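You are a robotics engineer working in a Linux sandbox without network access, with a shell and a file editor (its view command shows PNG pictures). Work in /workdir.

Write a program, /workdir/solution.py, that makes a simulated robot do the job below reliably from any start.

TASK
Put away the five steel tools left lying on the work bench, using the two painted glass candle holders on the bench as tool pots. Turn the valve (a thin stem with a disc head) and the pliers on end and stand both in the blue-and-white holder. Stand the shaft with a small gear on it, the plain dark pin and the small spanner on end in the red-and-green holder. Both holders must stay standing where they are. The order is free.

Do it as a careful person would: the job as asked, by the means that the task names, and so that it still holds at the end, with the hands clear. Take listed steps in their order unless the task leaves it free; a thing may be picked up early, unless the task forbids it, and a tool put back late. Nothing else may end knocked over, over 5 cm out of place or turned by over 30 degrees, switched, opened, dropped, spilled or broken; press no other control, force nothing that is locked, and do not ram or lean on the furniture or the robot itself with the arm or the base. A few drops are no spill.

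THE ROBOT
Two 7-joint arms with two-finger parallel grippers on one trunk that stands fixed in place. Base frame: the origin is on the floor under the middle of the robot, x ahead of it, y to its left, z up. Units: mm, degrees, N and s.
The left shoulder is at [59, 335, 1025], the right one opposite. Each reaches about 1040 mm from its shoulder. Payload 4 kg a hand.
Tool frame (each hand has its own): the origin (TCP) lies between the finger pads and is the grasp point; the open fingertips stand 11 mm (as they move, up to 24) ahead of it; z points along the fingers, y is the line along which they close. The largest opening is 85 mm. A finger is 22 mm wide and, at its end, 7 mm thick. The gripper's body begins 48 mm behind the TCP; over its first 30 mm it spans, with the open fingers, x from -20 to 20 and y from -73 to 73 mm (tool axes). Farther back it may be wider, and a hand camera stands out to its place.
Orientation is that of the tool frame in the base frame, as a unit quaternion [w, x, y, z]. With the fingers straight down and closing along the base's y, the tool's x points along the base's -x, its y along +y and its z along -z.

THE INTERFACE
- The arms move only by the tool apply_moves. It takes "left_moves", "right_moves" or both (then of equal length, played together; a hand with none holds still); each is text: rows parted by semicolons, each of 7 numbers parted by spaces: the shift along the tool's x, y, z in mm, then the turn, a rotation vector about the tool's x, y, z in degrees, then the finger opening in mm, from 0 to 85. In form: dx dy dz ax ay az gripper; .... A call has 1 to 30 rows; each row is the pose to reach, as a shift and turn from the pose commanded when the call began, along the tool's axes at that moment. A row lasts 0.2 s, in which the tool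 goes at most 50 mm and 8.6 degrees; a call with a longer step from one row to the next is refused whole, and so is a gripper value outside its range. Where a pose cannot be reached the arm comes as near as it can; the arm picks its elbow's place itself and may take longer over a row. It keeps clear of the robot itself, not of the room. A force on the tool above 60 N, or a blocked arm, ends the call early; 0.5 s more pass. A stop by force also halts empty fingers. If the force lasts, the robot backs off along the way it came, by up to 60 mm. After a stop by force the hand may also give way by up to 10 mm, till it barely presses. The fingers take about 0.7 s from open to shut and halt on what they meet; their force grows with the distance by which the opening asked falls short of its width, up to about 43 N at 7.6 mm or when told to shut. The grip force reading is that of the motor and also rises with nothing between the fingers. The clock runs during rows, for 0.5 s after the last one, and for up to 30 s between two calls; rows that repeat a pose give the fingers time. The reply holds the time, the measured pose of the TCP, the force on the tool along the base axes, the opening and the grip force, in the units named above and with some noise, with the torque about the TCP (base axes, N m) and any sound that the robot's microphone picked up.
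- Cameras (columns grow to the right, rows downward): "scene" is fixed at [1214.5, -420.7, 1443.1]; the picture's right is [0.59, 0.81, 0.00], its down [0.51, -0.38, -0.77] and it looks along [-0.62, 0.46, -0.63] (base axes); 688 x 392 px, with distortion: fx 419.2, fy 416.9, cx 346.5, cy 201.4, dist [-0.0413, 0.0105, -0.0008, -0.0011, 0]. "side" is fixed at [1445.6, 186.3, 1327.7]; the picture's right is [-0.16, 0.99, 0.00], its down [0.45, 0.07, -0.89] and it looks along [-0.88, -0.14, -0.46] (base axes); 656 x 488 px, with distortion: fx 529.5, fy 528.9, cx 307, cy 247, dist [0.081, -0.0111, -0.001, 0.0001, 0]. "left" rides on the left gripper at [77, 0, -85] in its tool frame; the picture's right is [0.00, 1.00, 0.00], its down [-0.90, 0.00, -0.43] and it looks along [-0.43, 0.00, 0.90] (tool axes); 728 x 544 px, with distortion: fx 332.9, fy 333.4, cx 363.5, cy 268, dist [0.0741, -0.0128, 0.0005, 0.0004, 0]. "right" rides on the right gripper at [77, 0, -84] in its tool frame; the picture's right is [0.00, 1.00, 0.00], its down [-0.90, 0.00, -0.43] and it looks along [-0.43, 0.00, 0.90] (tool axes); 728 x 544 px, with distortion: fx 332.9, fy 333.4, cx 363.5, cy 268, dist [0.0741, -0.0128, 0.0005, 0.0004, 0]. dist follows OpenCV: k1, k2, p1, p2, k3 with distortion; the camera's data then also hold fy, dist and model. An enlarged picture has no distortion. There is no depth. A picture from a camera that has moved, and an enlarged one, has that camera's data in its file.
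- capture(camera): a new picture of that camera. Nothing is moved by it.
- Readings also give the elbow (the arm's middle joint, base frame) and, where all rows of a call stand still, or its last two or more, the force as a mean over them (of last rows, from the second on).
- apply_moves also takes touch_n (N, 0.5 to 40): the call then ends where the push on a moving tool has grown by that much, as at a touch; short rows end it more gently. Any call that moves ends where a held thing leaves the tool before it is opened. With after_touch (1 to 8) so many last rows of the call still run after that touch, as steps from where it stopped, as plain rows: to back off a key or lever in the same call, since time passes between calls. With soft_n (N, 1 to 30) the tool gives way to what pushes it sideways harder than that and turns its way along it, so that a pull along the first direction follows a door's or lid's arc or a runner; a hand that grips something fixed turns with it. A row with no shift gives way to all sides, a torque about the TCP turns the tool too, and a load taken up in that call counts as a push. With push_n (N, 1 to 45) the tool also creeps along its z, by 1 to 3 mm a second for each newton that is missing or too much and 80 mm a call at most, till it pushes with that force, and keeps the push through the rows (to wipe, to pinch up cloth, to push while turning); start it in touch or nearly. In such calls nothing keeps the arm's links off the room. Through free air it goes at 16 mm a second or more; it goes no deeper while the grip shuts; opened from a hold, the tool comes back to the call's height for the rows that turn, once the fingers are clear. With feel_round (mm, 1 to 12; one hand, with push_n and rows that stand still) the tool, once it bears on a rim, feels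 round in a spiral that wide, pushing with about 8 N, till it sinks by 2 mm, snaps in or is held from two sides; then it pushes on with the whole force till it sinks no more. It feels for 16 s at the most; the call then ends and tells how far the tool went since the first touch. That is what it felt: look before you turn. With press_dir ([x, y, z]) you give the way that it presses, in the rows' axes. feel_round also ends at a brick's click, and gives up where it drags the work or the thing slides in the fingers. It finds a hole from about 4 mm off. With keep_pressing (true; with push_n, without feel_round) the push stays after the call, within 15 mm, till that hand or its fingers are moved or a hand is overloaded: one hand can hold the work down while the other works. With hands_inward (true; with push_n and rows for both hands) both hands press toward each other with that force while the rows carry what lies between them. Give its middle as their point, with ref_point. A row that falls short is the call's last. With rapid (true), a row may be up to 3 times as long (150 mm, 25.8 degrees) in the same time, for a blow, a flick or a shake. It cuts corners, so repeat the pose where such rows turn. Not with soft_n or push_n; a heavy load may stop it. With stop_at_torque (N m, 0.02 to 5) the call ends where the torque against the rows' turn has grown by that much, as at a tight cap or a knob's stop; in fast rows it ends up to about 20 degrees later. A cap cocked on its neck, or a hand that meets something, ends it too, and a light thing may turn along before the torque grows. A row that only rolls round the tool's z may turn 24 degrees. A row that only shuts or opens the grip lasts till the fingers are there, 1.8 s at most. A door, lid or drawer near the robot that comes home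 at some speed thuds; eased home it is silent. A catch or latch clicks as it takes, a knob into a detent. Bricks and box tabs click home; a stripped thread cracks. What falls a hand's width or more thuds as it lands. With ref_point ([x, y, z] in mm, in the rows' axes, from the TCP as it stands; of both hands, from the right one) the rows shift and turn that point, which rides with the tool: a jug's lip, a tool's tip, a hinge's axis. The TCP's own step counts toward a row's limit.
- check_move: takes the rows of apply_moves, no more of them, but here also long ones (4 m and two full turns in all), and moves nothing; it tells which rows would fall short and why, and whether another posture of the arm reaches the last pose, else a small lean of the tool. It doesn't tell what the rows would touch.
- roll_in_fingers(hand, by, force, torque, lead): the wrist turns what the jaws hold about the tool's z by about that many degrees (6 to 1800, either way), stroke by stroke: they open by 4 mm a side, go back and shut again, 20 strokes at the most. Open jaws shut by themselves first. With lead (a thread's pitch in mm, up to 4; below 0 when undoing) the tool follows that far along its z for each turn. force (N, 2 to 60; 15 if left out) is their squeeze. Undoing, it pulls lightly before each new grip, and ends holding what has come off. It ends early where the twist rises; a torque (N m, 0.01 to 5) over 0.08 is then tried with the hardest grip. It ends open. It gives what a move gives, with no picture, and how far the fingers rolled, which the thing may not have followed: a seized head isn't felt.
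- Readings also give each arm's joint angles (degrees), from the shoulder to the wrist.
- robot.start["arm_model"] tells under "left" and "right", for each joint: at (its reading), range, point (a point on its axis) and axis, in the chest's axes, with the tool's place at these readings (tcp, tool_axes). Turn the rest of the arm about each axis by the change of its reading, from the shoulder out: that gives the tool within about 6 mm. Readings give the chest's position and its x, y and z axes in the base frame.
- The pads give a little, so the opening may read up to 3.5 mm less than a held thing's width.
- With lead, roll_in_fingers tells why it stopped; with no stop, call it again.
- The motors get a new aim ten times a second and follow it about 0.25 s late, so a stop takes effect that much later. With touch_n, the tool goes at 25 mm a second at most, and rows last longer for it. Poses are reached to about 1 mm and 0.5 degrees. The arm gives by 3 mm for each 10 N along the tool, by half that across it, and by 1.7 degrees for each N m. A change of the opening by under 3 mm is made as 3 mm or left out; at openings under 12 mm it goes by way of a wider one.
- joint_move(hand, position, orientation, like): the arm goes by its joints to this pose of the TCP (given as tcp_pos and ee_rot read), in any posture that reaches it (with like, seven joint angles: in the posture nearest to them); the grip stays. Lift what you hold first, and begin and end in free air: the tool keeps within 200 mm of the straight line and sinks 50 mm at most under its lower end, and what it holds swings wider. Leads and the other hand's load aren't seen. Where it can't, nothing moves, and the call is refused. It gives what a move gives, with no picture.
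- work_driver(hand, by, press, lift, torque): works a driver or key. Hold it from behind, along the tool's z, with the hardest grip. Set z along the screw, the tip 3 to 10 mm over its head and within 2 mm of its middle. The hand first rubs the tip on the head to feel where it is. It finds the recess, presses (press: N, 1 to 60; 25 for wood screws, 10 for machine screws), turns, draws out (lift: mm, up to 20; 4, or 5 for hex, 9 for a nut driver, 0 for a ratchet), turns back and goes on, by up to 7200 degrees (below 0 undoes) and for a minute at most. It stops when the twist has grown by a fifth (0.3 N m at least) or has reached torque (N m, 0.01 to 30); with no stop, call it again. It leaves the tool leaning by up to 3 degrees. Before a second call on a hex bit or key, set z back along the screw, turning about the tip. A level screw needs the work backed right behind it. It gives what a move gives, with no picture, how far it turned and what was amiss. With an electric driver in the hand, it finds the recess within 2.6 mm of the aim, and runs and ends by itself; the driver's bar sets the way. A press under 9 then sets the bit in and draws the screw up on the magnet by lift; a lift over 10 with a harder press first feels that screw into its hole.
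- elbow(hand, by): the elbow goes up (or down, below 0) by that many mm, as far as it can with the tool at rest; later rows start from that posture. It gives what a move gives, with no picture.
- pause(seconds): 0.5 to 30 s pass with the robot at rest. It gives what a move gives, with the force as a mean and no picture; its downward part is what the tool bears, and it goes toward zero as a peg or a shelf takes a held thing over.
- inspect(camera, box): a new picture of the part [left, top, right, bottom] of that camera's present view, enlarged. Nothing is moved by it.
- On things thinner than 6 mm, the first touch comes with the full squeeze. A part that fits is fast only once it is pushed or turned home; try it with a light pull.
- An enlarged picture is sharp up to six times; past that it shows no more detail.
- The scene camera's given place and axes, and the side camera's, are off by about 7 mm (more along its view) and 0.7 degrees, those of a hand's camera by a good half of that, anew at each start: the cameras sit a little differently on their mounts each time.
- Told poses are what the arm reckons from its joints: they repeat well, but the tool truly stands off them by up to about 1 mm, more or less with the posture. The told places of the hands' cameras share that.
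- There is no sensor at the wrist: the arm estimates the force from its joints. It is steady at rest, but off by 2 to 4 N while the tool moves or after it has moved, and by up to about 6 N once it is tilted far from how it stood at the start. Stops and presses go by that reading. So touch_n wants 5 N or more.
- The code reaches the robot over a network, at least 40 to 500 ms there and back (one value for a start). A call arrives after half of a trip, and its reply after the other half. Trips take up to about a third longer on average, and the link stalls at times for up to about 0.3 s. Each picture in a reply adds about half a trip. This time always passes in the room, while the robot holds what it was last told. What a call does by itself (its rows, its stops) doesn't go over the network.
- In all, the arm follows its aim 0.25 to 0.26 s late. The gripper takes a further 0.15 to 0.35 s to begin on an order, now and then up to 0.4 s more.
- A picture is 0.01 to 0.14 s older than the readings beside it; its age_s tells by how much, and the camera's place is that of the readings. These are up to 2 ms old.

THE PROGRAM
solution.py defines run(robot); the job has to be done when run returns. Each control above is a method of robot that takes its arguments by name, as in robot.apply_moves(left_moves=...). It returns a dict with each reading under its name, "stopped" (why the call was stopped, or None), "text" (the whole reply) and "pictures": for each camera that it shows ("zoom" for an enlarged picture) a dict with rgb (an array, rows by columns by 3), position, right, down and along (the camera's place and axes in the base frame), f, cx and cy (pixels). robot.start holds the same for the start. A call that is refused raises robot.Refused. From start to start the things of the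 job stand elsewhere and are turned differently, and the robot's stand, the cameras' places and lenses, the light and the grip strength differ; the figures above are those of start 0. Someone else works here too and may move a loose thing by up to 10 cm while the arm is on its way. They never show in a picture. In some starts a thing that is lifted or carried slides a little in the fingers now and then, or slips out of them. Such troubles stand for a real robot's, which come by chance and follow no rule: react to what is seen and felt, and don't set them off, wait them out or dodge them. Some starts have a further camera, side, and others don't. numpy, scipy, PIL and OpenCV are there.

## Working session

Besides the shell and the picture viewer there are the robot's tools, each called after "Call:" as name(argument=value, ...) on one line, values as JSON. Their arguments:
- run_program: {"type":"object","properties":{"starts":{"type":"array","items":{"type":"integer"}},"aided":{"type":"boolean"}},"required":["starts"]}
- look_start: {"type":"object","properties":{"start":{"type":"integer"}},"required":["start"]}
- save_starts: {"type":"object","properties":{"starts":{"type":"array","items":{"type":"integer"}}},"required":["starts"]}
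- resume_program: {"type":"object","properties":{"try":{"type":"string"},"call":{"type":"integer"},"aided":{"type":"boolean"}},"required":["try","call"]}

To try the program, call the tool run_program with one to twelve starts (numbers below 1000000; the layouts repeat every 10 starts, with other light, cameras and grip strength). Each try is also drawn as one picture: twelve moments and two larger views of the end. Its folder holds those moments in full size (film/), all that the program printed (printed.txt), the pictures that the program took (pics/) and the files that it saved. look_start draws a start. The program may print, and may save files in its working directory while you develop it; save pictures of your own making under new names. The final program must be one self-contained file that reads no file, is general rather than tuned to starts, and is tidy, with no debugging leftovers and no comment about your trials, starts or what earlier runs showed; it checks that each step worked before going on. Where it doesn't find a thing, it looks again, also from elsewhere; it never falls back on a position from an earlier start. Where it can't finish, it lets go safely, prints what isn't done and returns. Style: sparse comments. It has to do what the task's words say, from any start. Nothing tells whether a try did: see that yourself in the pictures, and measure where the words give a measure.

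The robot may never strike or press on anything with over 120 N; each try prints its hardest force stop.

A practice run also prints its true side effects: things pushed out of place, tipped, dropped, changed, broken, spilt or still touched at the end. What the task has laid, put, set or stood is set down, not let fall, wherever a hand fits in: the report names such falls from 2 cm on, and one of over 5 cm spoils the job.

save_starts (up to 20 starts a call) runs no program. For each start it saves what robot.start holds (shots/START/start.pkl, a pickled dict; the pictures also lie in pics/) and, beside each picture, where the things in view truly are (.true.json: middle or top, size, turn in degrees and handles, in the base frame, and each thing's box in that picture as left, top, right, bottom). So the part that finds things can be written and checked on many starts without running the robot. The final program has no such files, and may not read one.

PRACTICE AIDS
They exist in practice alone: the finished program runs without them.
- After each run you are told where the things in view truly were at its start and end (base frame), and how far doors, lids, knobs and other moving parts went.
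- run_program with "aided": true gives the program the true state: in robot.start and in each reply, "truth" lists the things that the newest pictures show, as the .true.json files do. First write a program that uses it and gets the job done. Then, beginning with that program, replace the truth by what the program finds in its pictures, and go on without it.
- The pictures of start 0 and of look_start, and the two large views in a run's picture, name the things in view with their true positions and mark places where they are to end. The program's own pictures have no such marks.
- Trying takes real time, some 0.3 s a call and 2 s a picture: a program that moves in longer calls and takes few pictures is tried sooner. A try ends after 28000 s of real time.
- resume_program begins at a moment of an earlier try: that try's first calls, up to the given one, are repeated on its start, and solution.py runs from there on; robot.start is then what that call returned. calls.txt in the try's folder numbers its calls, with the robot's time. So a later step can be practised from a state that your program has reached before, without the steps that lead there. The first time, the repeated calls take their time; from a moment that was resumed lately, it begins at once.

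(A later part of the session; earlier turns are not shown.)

```bash
cd /workdir; cat solution.py | sed -n 1,620p
```

```text
"""Stands five steel tools on end in two candle holders."""
import itertools
from dataclasses import dataclass
from types import SimpleNamespace

import cv2
import numpy as np
from scipy.optimize import least_squares
from scipy.spatial import cKDTree
from scipy.spatial.transform import Rotation as Rot

UP = np.array([0., 0, 1])


def unit(v):
    return v / (np.linalg.norm(v, axis=-1, keepdims=True) + 1e-12)


def heading(degrees):
    a = np.radians(degrees)
    return np.array([np.cos(a), np.sin(a), 0])


def turn(axis, degrees):
    return Rot.from_rotvec(np.multiply.outer(degrees, axis), degrees=True).as_matrix()


def pose(rot, pos):
    T = np.eye(4)
    T[:3, :3], T[:3, 3] = rot, pos
    return T


def shifted(T, by):
    return pose(T[:3, :3], T[:3, 3] + by)


def carry(T, points):
    return points @ np.swapaxes(T[..., :3, :3], -1, -2) + T[..., None, :3, 3]


def rise_of(T):
    """The direction along a standing tool from its foot to its top."""
    return T[:3, 0] * np.sign(T[2, 0])


def loft(sections, half_thickness=None, sides=12):
    """Convex pieces along x between sections (x, y, half width); round unless a thickness is given."""
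    a = np.arange(sides) * 2 * np.pi / sides
    if half_thickness:
        rings = [np.array([[x, y + i * r, k * half_thickness] for i, k in ((1, 1), (-1, 1), (-1, -1), (1, -1))]) for x, y, r in sections]
    else:
        rings = [np.column_stack([np.full(sides, x), y + r * np.cos(a), r * np.sin(a)]) for x, y, r in sections]
    return [np.array(pair, float) for pair in zip(rings, rings[1:]) if pair[0][0, 0] != pair[1][0, 0]]


def mirrored(pieces):
    return pieces + [p * [1, -1, 1] for p in pieces]


def skin(pieces, step=5):
    out = []
    for a, b in pieces:
        n = int(np.linalg.norm(b - a, axis=1).max() / step) + 2
        out += [a + t * (b - a) for t in np.linspace(0, 1, n)]
    points = np.vstack(out)
    return points[np.unique(np.round(points / 3.5), axis=0, return_index=True)[1]]


@dataclass(eq=False)
class Tool:
    """A tool's long axis is its x. A grip is (end that goes down, x of the pinch, width there)."""
    name: str
    holder: str
    pieces: list
    height: float
    least: float
    grips: list
    spare_grips: list
    slots: tuple
    leans: tuple = (35, 45, 25, 15, 7, 0, -7)
    slope: float = 0
    balance: float = 0
    flat: bool = False
    rest_lean: float = 0
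    gap: float = 0.7

    def __post_init__(self):
        self.pose, self.last_seen, self.stored = None, None, False
        self.tried, self.not_at = [], []
        self.points = skin(self.pieces)
        self.half, self.stands = self.points[:, 0].max(), self.rest_lean == 0

    def doubt(self, place):
        """How much better than usual a sighting has to be to count."""
        far = 0 if self.last_seen is None else np.interp(np.linalg.norm((place - self.last_seen)[:2]), (130, 350), (0, 0.15))
        return far + 0.08 * sum(np.linalg.norm(place - p) < 30 for p in self.not_at)

    def lying(self, x, y, yaw, bench):
        return pose(turn(UP, yaw) @ turn([0, 1, 0], self.slope), [x, y, bench + self.height])


def make_tools():
    spanner = (loft([(-34, 0, 11.8), (-27, 0, 11.2), (-16, 0, 5), (49, 0, 4.5)], 2)
               + mirrored(loft([(-49, 6.7, 1), (-43, 8.2, 2.5), (-34, 8.7, 3.1)], 2)))
    pin = loft([(-46.5, 0, 4.5), (46.5, 0, 4.5)])
    shaft = loft([(-56.5, 0, 4.5), (-44, 0, 4.5), (-44, 0, 3.8), (-14, 0, 3.8), (-14, 0, 6), (-10, 0, 6), (-10, 0, 11.5),
                  (8.5, 0, 11.5), (8.5, 0, 6), (16, 0, 6), (16, 0, 4), (56.5, 0, 4)])
    valve = loft([(-54, 0, 17.5), (-51, 0, 17.5), (-47.5, 0, 10), (-42.5, 0, 3.8), (-35, 0, 2.9), (54, 0, 2.8)], sides=16)
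    pliers = (loft([(-54, 0, 9.7), (-35, 0, 9.7), (-26, 0, 7.5)], 4)
              + mirrored(loft([(-78, 2.2, 2.3), (-64, 4.5, 4.5), (-54, 4.8, 4.9)], 4))
              + mirrored(loft([(-26, 5, 3.2), (-10, 7, 3.2), (10, 10.8, 3.2), (30, 13.6, 3), (50, 14.6, 3), (78, 14.3, 2.8)])))
    return [
        Tool('spanner', 'red', spanner, height=2, least=0.53, grips=[(1, -33, 23.6), (-1, 37, 9.3)],
             spare_grips=[(-4, 10), (18, 9.5), (-33, 23.6), (37, 9.3)], slots=(-35, 65), flat=True, rest_lean=4.5, gap=2.2),
        Tool('pin', 'red', pin, height=4.6, least=0.58, grips=[(1, -37, 9), (-1, 37, 9)],
             spare_grips=[(x, 9) for x in (0, -20, 20, -37, 37)], slots=(-35, 65), rest_lean=7),
        Tool('gear shaft', 'red', shaft, height=11.5, least=0.37, grips=[(1, -40, 9), (-1, 40, 9)],
             spare_grips=[(x, 9) for x in (-30, 30, -47, 47)], slots=(185,), rest_lean=6, gap=1.7),
        Tool('valve', 'blue', valve, height=10.2, least=0.45, grips=[(-1, 32, 6)],
             spare_grips=[(x, 6) for x in (-22, 10, 40)], slots=(-10,), slope=8, balance=-28),
        Tool('pair of pliers', 'blue', pliers, height=4, least=0.4, grips=[(1, -43, 19.4)],
             spare_grips=[(-43, 19.4), (50, 35)], slots=(-10,), leans=(25, 35, 15, 45, 7, 0, -7), flat=True, rest_lean=2.5)]


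class Holder:
    HEIGHT, FLOOR = 75, 6

    def __init__(self, name, scale):
        self.name, self.centre, self.seen = name, None, False
        self.levels = np.array([0., 4, 14, 28, 48, 75])
        self.radii = np.array([31., 33.5, 37, 39, 38.2, 35]) * scale
        self.mouth = self.radii[-1] - 3
        rings = loft([(z, 0, r) for z, r in zip(self.levels, self.radii)], sides=32)
        self.pieces = [np.vstack(rings)[..., [1, 2, 0]]]

    def distance(self, points):
        d = points - self.centre
        r, z = np.hypot(d[..., 0], d[..., 1]), d[..., 2]
        wall = np.maximum(self.mouth - r, r - np.interp(z, self.levels, self.radii))
        return np.where(z > self.HEIGHT, np.hypot(np.maximum(wall, 0), z - self.HEIGHT), wall)


def tip_ahead(opening):
    return 24 - 57 * (1 - np.sqrt(1 - (opening / 114 - 0.093) ** 2))


def fingertips(opening):
    return np.array([[x, y, tip_ahead(opening)] for x in (-11, 11) for y in (-opening / 2 - 7, opening / 2 + 7)])


def hand_balls(opening):
    """The hand as balls (x, y, z, radius) in the tool frame."""
    y, tip = opening / 2, tip_ahead(opening)
    side = [(x, y + k, tip - 1, 1) for x in (-10, -3, 3, 10) for k in (1, 6)]
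    side += [(k * (11 - r), y + r, tip - back, r) for k in (-1, 0, 1) for back, r in ((4, 3.5), (9, 3.5), (14, 3.8), (20, 4.2), (26, 5), (33, 6))]
    for t in np.linspace(0, 1, 4):
        side += [(x, (1 - t) * (y + 12) + t * (50 + y / 4), (1 - t) * (tip - 46) - t * 68, 11) for x in (-8, 8)]
    side += [(x, k, -62, 14) for x in (-6, 6) for k in (10, 30)] + [(0, 45, -85, 22), (0, 18, -90, 26)]
    side = np.array(side, float)
    body = [(0, 0, -112, 40), (0, 0, -145, 46), (0, 0, -185, 48), (0, 0, -230, 48), (0, 0, -275, 50), (0, 0, -310, 52),
            (82, 0, -94, 21), (58, 0, -112, 14), (-42, 0, -120, 22)]
    return np.vstack([side, side * [1, -1, 1, 1], body])


WRIST = 310
REACH = 716
CAMERA = np.array([77., 0, -85])


class Trouble(Exception):
    pass


class Refusal(Trouble):
    """A move that could not be begun."""


class Missing(Trouble):
    """A thing that was looked for from all round."""


class Chain:
    """Kinematics of one arm, for many postures at once."""
    SEEDS = np.radians([[0, 40, -40, 80, j5, j6, j7] for j5 in (-120, 0, 120) for j6 in (-55, 55) for j7 in (-100, 100)])

    def __init__(self, model, chest, axes):
        A = np.array(axes, float).T
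        self.at = np.radians(model['at'])
        self.low, self.high = np.radians(model['range']).T
        self.point = np.array(model['point']) @ A.T + chest
        self.axis = unit(np.array(model['axis']) @ A.T)
        self.tool = pose(Rot.from_matrix(A @ np.array(model['tool_axes']).T).as_matrix(), A @ model['tcp'] + chest)
        self.skew = [np.cross(np.eye(3), a) for a in self.axis]
        self.shoulder = self.point[1]

    def forward(self, q):
        T = np.tile(np.eye(4), (len(q), 1, 1))
        R, t, points, axes = T[:, :3, :3], T[:, :3, 3], [], []
        for i, K in enumerate(self.skew):
            points.append(R @ self.point[i] + t)
            axes.append(R @ self.axis[i])
            a = (q[:, i] - self.at[i])[:, None, None]
            R = R @ (np.eye(3) + np.sin(a) * K + (1 - np.cos(a)) * (K @ K))
            t = points[-1] - R @ self.point[i]
        T[:, :3, :3], T[:, :3, 3] = R, t
        return T @ self.tool, np.stack(points, 1), np.stack(axes, 1)

    def solve(self, goal, q, steps=14, elbow=None):
        for k in range(steps):
            T, points, axes = self.forward(q)
            e = np.hstack([(goal[..., :3, 3] - T[:, :3, 3]) / 300,
                           Rot.from_matrix(goal[..., :3, :3] @ T[:, :3, :3].transpose(0, 2, 1)).as_rotvec()])
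            size = np.linalg.norm(e, axis=1)
            e *= np.minimum(1, 0.5 / (size + 1e-9))[:, None]
            J = np.concatenate([np.cross(axes, T[:, None, :3, 3] - points) / 300, axes], 2)
            pull = np.zeros(q.shape)
            if elbow is not None and k < steps - 6:
                pull[:, 2] = 0.25 * (elbow - q[:, 2])
            Jt = J.transpose(0, 2, 1)
            step = J @ np.linalg.solve(Jt @ J + 5e-4 * np.eye(6), e[..., None] - Jt @ pull[..., None])
            q = np.clip(q + pull + step[..., 0], self.low + 0.05, self.high - 0.05)
        return q, size < 0.005

    def stretch(self, T):
        return np.linalg.norm(T[..., :3, 3] - WRIST * T[..., :3, 2] - self.shoulder, axis=-1)

    def drawn_in(self, T, reach=REACH):
        d = T[:3, 3] - WRIST * T[:3, 2] - self.shoulder
        flat = np.hypot(d[0], d[1])
        return shifted(T, -d * [1, 1, 0] / flat * max(0, flat - np.sqrt(max(reach ** 2 - d[2] ** 2, 0))))

    def postures(self, poses, near):
        """Postures at the first pose from which straight moves lead through the others: (cost, first, last), best first."""
        seeds = np.vstack([near, np.tile(self.SEEDS, (3, 1))])
        elbow = np.radians(np.r_[-40, np.repeat([-60, -35, -10], len(self.SEEDS))])
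        first, ok = self.solve(poses[0], seeds, 32, elbow)
        first = first[ok]
        q, cost = first, self.strain(first)
        for T in between(poses, 45)[1:]:
            if not len(q):
                break
            nxt, ok = self.solve(T, q, 6)
            ok &= np.abs(nxt - q).max(1) < 0.6
            first, q, cost = first[ok], nxt[ok], np.maximum(cost, self.strain(nxt))[ok]
        cost = cost + 0.6 * np.linalg.norm(first - near, axis=1)
        out = []
        for i in np.argsort(cost):
            if all(np.abs(first[i] - f).max() > 0.2 for _, f, _ in out):
                out.append((cost[i], first[i], q[i]))
        return out

    def strain(self, q):
        room = np.minimum(q - self.low, self.high - q)
        limits = np.maximum(0, 0.4 - room).sum(1) * 12
        straight_wrist = np.maximum(0, 0.35 - np.abs(q[:, 5])) * 8
        return limits + straight_wrist + np.abs(q[:, 2] + 0.6) + 10 * np.maximum(0, np.abs(q[:, 0]) - 1.4)

    def balls(self, q, opening, held=None):
        """Centres and radii of balls that cover forearm, hand and held points, which may have pivoted."""
        T, joints, _ = self.forward(q)
        hand = hand_balls(opening)
        if held is not None:
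            hand = np.vstack([hand, np.c_[held, 6 + 0.2 * np.linalg.norm(held - [0, 0, 20], axis=1)]])
        links = [joints[:, a] + t * (joints[:, b] - joints[:, a]) for a, b in ((1, 3), (3, 5)) for t in (0.4, 0.6, 0.8, 1)]
        return np.concatenate([carry(T, hand[:, :3]), np.stack(links, 1)], 1), np.r_[hand[:, 3], np.full(len(links), 58)]


def between(poses, step):
    out = [poses[0]]
    for a, b in zip(poses, poses[1:]):
        rotation = Rot.from_matrix(b[:3, :3] @ a[:3, :3].T).as_rotvec()
        n = int(max(np.linalg.norm(b[:3, 3] - a[:3, 3]), 200 * np.linalg.norm(rotation)) / step) + 1
        out += [pose(Rot.from_rotvec(t * rotation).as_matrix() @ a[:3, :3], a[:3, 3] + t * (b[:3, 3] - a[:3, 3]))
                for t in np.arange(1, n + 1) / n]
    return np.array(out)


class Arm:
    def __init__(self, robot, name, readings):
        self.robot, self.name, self.readings = robot, name, readings
        self.side = 1 if name == 'left' else -1
        self.chain = Chain(robot.start['arm_model'][name], np.array(robot.start['chest position']), robot.start['chest axes'])
        self.opening, self.mount = 85, np.zeros(6)
        self.tool, self.held, self.taken_at = None, None, None
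        self.first = robot.start['pictures'][name]
        self.camera = np.linalg.inv(self.pose) @ pose(np.column_stack([self.first[k] for k in ('right', 'down', 'along')]), self.first['position'])

    def read(self, key):
        return np.array(self.readings[f'{self.name}_{key}'], float)

    @property
    def pose(self):
        return pose(Rot.from_quat(np.roll(self.read('ee_rot'), -1)).as_matrix(), self.read('tcp_pos'))

    @property
    def joints(self):
        return np.radians(self.read('joint angles'))

    @property
    def width(self):
        return float(self.read('width'))

    def call(self, control, **arguments):
        try:
            reply = control(**arguments)
        except self.robot.Refused as why:
            raise Refusal(f'a move was refused ({why})')
        self.readings.update(reply)
        if self.tool is not None and self.opening == 0 and (self.width < 1.5 or 'left the tool' in (reply['stopped'] or '')):
            tool, self.tool = self.tool, None
            tool.last_seen = self.pose[:3, 3]
            raise Trouble(f'the {tool.name} slipped')
        return reply['stopped']

    def box(self, target, radius):
        """The part of the hand camera's picture that lies round a target."""
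        c = carry(np.linalg.inv(self.pose @ self.camera), target[None])[0]
        size, scale = np.array(self.first['rgb'].shape[1::-1]), self.first['f'] / max(c[2], 50)
        half = size * np.clip(radius * scale / size[1], 0.1, 0.5)
        middle = np.clip(c[:2] * scale + [self.first['cx'], self.first['cy']], half, size - half)
        return [int(v) for v in (*(middle - half), *(middle + half))]

    def picture(self, box=None):
        if box is None:
            return self.robot.capture(camera=self.name)['pictures'][self.name]
        return self.robot.inspect(camera=self.name, box=box)['pictures']['zoom']

    def rows(self, rows, **options):
        text = ';'.join(' '.join(f'{v:.2f}' for v in (*row, self.opening)) for row in rows)
        return self.call(self.robot.apply_moves, **{f'{self.name}_moves': text}, **options)

    def line(self, goal, step=25, **options):
        """Goes straight to the pose; tells why it was stopped, if it was."""
        while True:
            d = np.linalg.inv(self.pose) @ goal
            move = np.r_[d[:3, 3], Rot.from_matrix(d[:3, :3]).as_rotvec(degrees=True)]
            n = int(max(np.linalg.norm(move[:3]) / step, np.linalg.norm(move[3:]) / 5)) + 1
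            before = self.pose
            stopped = self.rows([move * (i + 1) / n for i in range(min(n, 30))], **options)
            if stopped or n <= 30:
                return stopped
            if np.abs(self.pose - before).max() < 0.3:
                return 'the arm makes no way'

    def go(self, goal, step=25, **options):
        stopped = self.line(goal, step, **options)
        if stopped or np.linalg.norm(self.pose[:3, 3] - goal[:3, 3]) > 6:
            raise Trouble(f'the {self.name} hand fell short ({stopped})')

    def nudge(self, by):
        return self.rows([np.r_[by @ self.pose[:3, :3], 0, 0, 0]])

    def fingers(self, opening):
        self.opening = min(opening, 85)
        return self.rows(np.zeros((2, 6)))

    def swing(self, q, goal=None):
        if goal is None:
            goal = self.chain.forward(q[None])[0][0]
        stopped = self.call(self.robot.joint_move, hand=self.name, position=goal[:3, 3].tolist(), like=np.degrees(q).tolist(),
                            orientation=np.roll(Rot.from_matrix(goal[:3, :3]).as_quat(), 1).tolist())
        if stopped:
            raise Trouble(f'the {self.name} arm was stopped ({stopped})')


def camera_at(place, azimuth, tilt, roll):
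    """Hand pose with its camera at a place; the fingers lean from straight down toward the azimuth."""
    R = turn(UP, azimuth) @ turn([0, -1, 0], tilt) @ np.diag([-1., 1, -1]) @ turn(UP, roll)
    return pose(R, np.array(place) - R @ CAMERA)


def ramp(x, low, high):
    return np.clip((x - low) / (high - low), 0, 1)


def grid(xs, ys, z):
    X, Y = np.meshgrid(xs, ys, indexing='ij')
    return np.stack([X, Y, np.full(X.shape, z)], -1).astype(np.float32)


def lookup(image, px):
    flat = px.reshape(-1, 2).astype(np.float32)
    block = np.resize(flat, (-(-len(flat) // 1024), 1024, 2))
    out = cv2.remap(image, block, None, cv2.INTER_LINEAR, borderMode=cv2.BORDER_REPLICATE)
    return out.reshape(-1, *image.shape[2:])[:len(flat)].reshape(px.shape[:-1] + image.shape[2:])


class View:
    """A hand camera's picture; the mount is the camera's offset (mm, degrees) from its told pose."""

    def __init__(self, picture, hand, mount):
        self.rgb, self.hand = picture['rgb'], hand
        self.focal = np.array([picture['f'], picture.get('fy', picture['f'])], float)
        self.middle = np.array([picture['cx'], picture['cy']], float)
        self.dist = np.array(picture.get('dist', np.zeros(5)), float)
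        self.told_pos = np.array(picture['position'], float)
        self.told_rot = Rot.from_matrix(np.column_stack([picture[k] for k in ('right', 'down', 'along')])).as_matrix()
        self.set_mount(mount)
        self.free = np.ones(self.rgb.shape[:2], np.float32)
        self.free[[0, -1]] = self.free[:, [0, -1]] = 0

    def set_mount(self, mount):
        self.pos = self.told_pos + self.told_rot @ mount[:3]
        self.rot = self.told_rot @ Rot.from_rotvec(mount[3:], degrees=True).as_matrix()

    def project(self, points):
        c = (points - self.pos) @ self.rot
        depth = np.maximum(c[..., 2], 1e-3)
        x, y = np.clip(c[..., 0] / depth, -1.6, 1.6), np.clip(c[..., 1] / depth, -1.6, 1.6)
        k1, k2, p1, p2 = self.dist[:4]
        r = x * x + y * y
        g = 1 + r * (k1 + r * k2)
        return np.stack([x * g + 2 * p1 * x * y + p2 * (r + 2 * x * x),
                         y * g + p1 * (r + 2 * y * y) + 2 * p2 * x * y], -1) * self.focal + self.middle

    def scale(self, points):
        return self.focal[0] / np.maximum((points - self.pos) @ self.rot[:, 2], 20)

    def rays(self, points):
        c = (points - self.pos) @ self.rot
        return c / c[:, 2:]

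    def on_plane(self, rays, z):
        d = rays @ self.rot.T
        return self.pos[:2] + d[:, :2] * ((z - self.pos[2]) / d[:, 2:])

    def plane_points(self, z):
        """For each pixel, the place that it shows on a level plane."""
        h, w = self.free.shape
        normal = (grid(np.arange(h), np.arange(w), 0)[..., 1::-1].reshape(-1, 1, 2) - self.middle) / self.focal
        rays = cv2.undistortPoints(normal, np.eye(3), self.dist)[:, 0]
        return self.on_plane(np.c_[rays, np.ones(h * w)], z).reshape(h, w, 2)

    def hide(self, centres, radii):
        for px, r in zip(self.project(centres), radii * self.scale(centres)):
            cv2.circle(self.free, (int(px[0]), int(px[1])), int(r), 0, -1)

    def sample(self, image, points):
        px = self.project(points)
        return lookup(image, px), lookup(self.free, px) > 0.99

    def bench_colours(self, bench):
        colours, seen = self.sample(self.rgb, grid(np.arange(600, 900, 4.), np.arange(-600, 600, 4.), bench))
        return colours[seen]

    def set_wood(self, wood):
        """Sorts pixels by brightness and colour ratios against the bench's; shadows hardly change the ratios."""
        shade = np.log(cv2.GaussianBlur(self.rgb.astype(np.float32), (0, 0), 0.6) + 6) - np.log(wood + 6).astype(np.float32)
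        like = (np.abs(shade[..., 2] - shade[..., 0]) < 0.13) & (np.abs(shade[..., 1]) < 0.6)
        if like.mean() > 0.05:
            shade -= np.median(shade[like], 0)
        light, blue, green = shade[..., :2].mean(-1), shade[..., 2] - shade[..., 0], shade[..., 1] - shade[..., 0]
        brown = ramp(0.12 * light - green, 0.06, 0.16) * ramp(-light, 0.15, 0.4)
        woody = ramp(-np.abs(blue), -0.2, -0.12) * ramp(-np.abs(green), -0.08, -0.055)
        weight = woody * ramp(light, -1.3, -0.9)
        shadow = np.minimum(0, cv2.GaussianBlur(light * weight, (0, 0), 18) / (cv2.GaussianBlur(weight, (0, 0), 18) + 0.02))
        dark = ramp(2.5 * np.maximum(blue - 0.03, 0) - light + shadow, 0.35, 0.8)
        self.maps = {'colour': np.dstack([np.maximum(light, -1.2) * 0.7, blue * ramp(light, -2.2, -1.2)]),
                     'steel': np.maximum(ramp(blue, 0.1, 0.3), dark * (1 - brown)),
                     'red': brown,
                     'blue': np.maximum(ramp(blue, 0.06, 0.2), ramp(-blue, 0.1, 0.3) * ramp(light, -0.45, -0.3)),
                     'wood': woody * ramp(light, -0.8, -0.6)}

    def compare(self, earlier):
        """Adds the change since an earlier picture from the same place."""
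        now, then = (np.log(cv2.GaussianBlur(v.rgb.astype(np.float32), (0, 0), 0.8) + 20) for v in (self, earlier))
        self.maps['change'] = now - then
        self.free *= earlier.free


def texture(view, points, fine):
    grey, seen = view.sample(np.log(view.rgb.mean(-1, dtype=np.float32) + 12), points)
    return cv2.GaussianBlur(grey, (0, 0), fine) - cv2.GaussianBlur(grey, (0, 0), 5), seen


def peak(three):
    a, b, c = three
    return 0.5 * (a - c) / min(a - 2 * b + c, -1e-9)


class Calibration:
    """Both hand cameras' mounts and the bench's height, from patches of the bench seen in several views."""
    SPREAD = np.tile([3, 3, 6, 0.5, 0.5, 0.5], 2)

    def __init__(self, views):
        self.views = views
        self.x = np.r_[np.zeros(12), max(np.arange(680., 921, 8), key=self.agreement)]
        for reach, scale in ((20, 2.0), (6, 0.6), (3, 0.35)):
            self.match(reach)
            self.fit(scale)

    def mount(self, hand):
        return self.x[:6] if hand == 'left' else self.x[6:12]

    def agreement(self, z):
        maps = [texture(v, grid(np.arange(560, 960, 4.), np.arange(-560, 560, 4.), z), 1.2) for v in self.views]
        t = np.array([np.clip(m, -0.1, 0.1) * seen for m, seen in maps])
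        own = (t ** 2).sum(0)
        return (t.sum(0) ** 2 - own).sum() / ((own * (sum(seen.astype(int) for _, seen in maps) - 1)).sum() + 1e-9)

    def match(self, reach, half=14):
        points = grid(np.arange(480, 1000.), np.arange(-650, 650.), self.x[12])
        maps = [texture(v, points, 1.0) for v in self.views]
        wide = half + reach
        inner = [cv2.erode(seen.astype(np.uint8), np.ones((2 * wide + 3,) * 2, np.uint8), borderValue=0) for _, seen in maps]
        self.pairs = []
        for a, b in ((a, b) for a in range(len(maps)) for b in range(a)):
            corners = cv2.goodFeaturesToTrack(np.clip(maps[a][0], -0.08, 0.08), 60, 0.01, 18, mask=inner[a] & inner[b], blockSize=11)
            found = []
            for j, i in [] if corners is None else corners[:, 0].astype(int):
                score = cv2.matchTemplate(maps[b][0][i - wide:i + wide + 1, j - wide:j + wide + 1],
                                          maps[a][0][i - half:i + half + 1, j - half:j + half + 1], cv2.TM_CCOEFF_NORMED)
                m, n = np.unravel_index(score.argmax(), score.shape)
                if score[m, n] > 0.7 and 0 < m < 2 * reach and 0 < n < 2 * reach:
                    shift = [m - reach + peak(score[m - 1:m + 2, n]), n - reach + peak(score[m, n - 1:n + 2]), 0]
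                    found.append((points[i, j], points[i, j] + shift))
            if found:
                found, va, vb = np.array(found), self.views[a], self.views[b]
                self.pairs.append((va, va.rays(found[:, 0]), vb, vb.rays(found[:, 1])))
        if sum(len(p[1]) for p in self.pairs) < 60:
            raise Trouble('the bench top was not found')

    def fit(self, scale=0.35, felt_height=None):
        def misfit(x):
            self.x = x if felt_height is None else np.r_[x[:12], felt_height]
            for v in self.views:
                v.set_mount(self.mount(v.hand))
            gaps = [(va.on_plane(ra, self.x[12]) - vb.on_plane(rb, self.x[12])).ravel() for va, ra, vb, rb in self.pairs]
            return np.concatenate(gaps + [x[:12] / self.SPREAD * scale * 0.5])

        misfit(least_squares(misfit, self.x, loss='cauchy', f_scale=scale, x_scale=np.r_[self.SPREAD, 4]).x)


class Outline:
    """The silhouette of a thing in one view, for scoring poses near the one it was drawn at."""

    def __init__(self, view, pieces, T, spacing=2.5, end_weight=0):
        self.view = view
        hulls, points, normals, owner = [], [], [], []
        for k, piece in enumerate(pieces):
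            corners = piece.reshape(-1, 3)
            px = view.project(carry(T, corners)).astype(np.float32)
            order = cv2.convexHull(px, returnPoints=False)[:, 0]
            ends, edge = corners[order], np.roll(px[order], -1, 0) - px[order]
            length = np.linalg.norm(edge, axis=1) + 1e-6
            outward = edge[:, ::-1] * [1, -1] / length[:, None]
            hulls.append((outward, (outward * px[order]).sum(1)))
            along = np.r_[0, np.cumsum(length)]
            at = np.linspace(0, along[-1], int(along[-1] / view.scale(T[:3, 3]) / spacing) + 2)[:-1] + 1e-3
            i = np.minimum(np.searchsorted(along, at) - 1, len(order) - 1)
            points.append(ends[i] + ((at - along[i]) / length[i])[:, None] * (np.roll(ends, -1, 0) - ends)[i])
            normals.append(outward[i])
            owner.append(np.full(len(i), k))
        points, normals, owner = np.vstack(points), np.vstack(normals), np.concatenate(owner)
        beside = view.project(carry(T, points)) + normals * view.scale(T[:3, 3])
        keep = np.ones(len(points), bool)
        for k, (outward, offset) in enumerate(hulls):
            keep &= (owner == k) | ((beside @ outward.T - offset).max(1) > 0)
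        keep[0] = True
        self.points, self.normals = points[keep], normals[keep]
        self.pixel = view.scale(T[:3, 3])
        axis = unit(view.project(T[:3, 3] + T[:3, 0]) - view.project(T[:3, 3]))
        self.weights = 1 + end_weight * (self.normals @ axis) ** 2

    def contrast(self, poses, gap, kind):
        """Per pose and point, weighted: how plain the edge is, and whether it is in sight."""
        px = self.view.project(carry(poses, self.points))
        step = self.normals * max(gap * self.pixel, 1.3)
        image = self.view.maps[kind]
        if gap * self.pixel > 3:
            image = cv2.GaussianBlur(image, (0, 0), gap * self.pixel / 3)
        d = lookup(image, px - step) - lookup(image, px + step)
        if image.ndim == 3:
            d = np.tanh(np.linalg.norm(d, axis=-1) / 0.22)
        seen = (lookup(self.view.free, px) > 0.99) * self.weights
        return d * seen, seen


def fit(views, pieces, place, start, spans, steps, kind, pull=0.0, **drawing):
    """Searches the parameters of place() on a grid round the start, then finely. Gives parameters, quality, share seen."""
    x, steps = np.array(start, float), np.array(steps, float)
    axes = [np.arange(-int(s / d), int(s / d) + 1) * d for s, d in zip(spans, steps)]
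    tries = x + np.stack(np.meshgrid(*axes, indexing='ij'), -1).reshape(-1, len(x))
    cloud = np.random.default_rng(0).normal(size=(160, len(x))) * (np.arange(160) > 0)[:, None]
    for gap, width in ((2.2, 0.6), (1.6, 0.45), (1.1, 0.3), (0.8, 0.18), (0.6, 0.1), (0.6, 0)):
        outlines = [Outline(v, pieces, place(x[None])[0], **drawing) for v in views]
        score = []
        for part in np.array_split(tries, len(tries) // 2000 + 1):
            poses = place(part)
            sums = np.sum([[c.sum(1) for c in o.contrast(poses, gap, kind)] for o in outlines], 0)
            total = sum(o.weights.sum() for o in outlines)
            score.append((sums[0] + 0.3 * (total - sums[1])) / total - pull * np.abs((part - start) / steps).sum(1))
        x = tries[np.concatenate(score).argmax()]
        tries = x + cloud * steps * width
    good, seen = np.sum([[c.sum() for c in o.contrast(place(x[None]), 1.5, kind)] for o in outlines], 0)
    return x, good / max(seen, 1), seen / total


def poses_of(rot, pos):
    T = np.tile(np.eye(4), (len(pos), 1, 1))
    T[:, :3, :3], T[:, :3, 3] = rot, pos
    return T


def fused(views, kind, points):
    samples = [v.sample(v.maps[kind], points) for v in views]
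    count = sum(seen.astype(np.float32) for _, seen in samples)
    return (sum(m.T * seen.T for m, seen in samples) / np.maximum(count.T, 1)).T.copy()


def peaks(score, count, radius):
    score = score.copy()
    for _ in range(count):
        i, j = np.unravel_index(score.argmax(), score.shape)
        yield i, j, float(score[i, j])
        cv2.circle(score, (int(j), int(i)), radius, -9, -1)


def in_sight(views, point):
```

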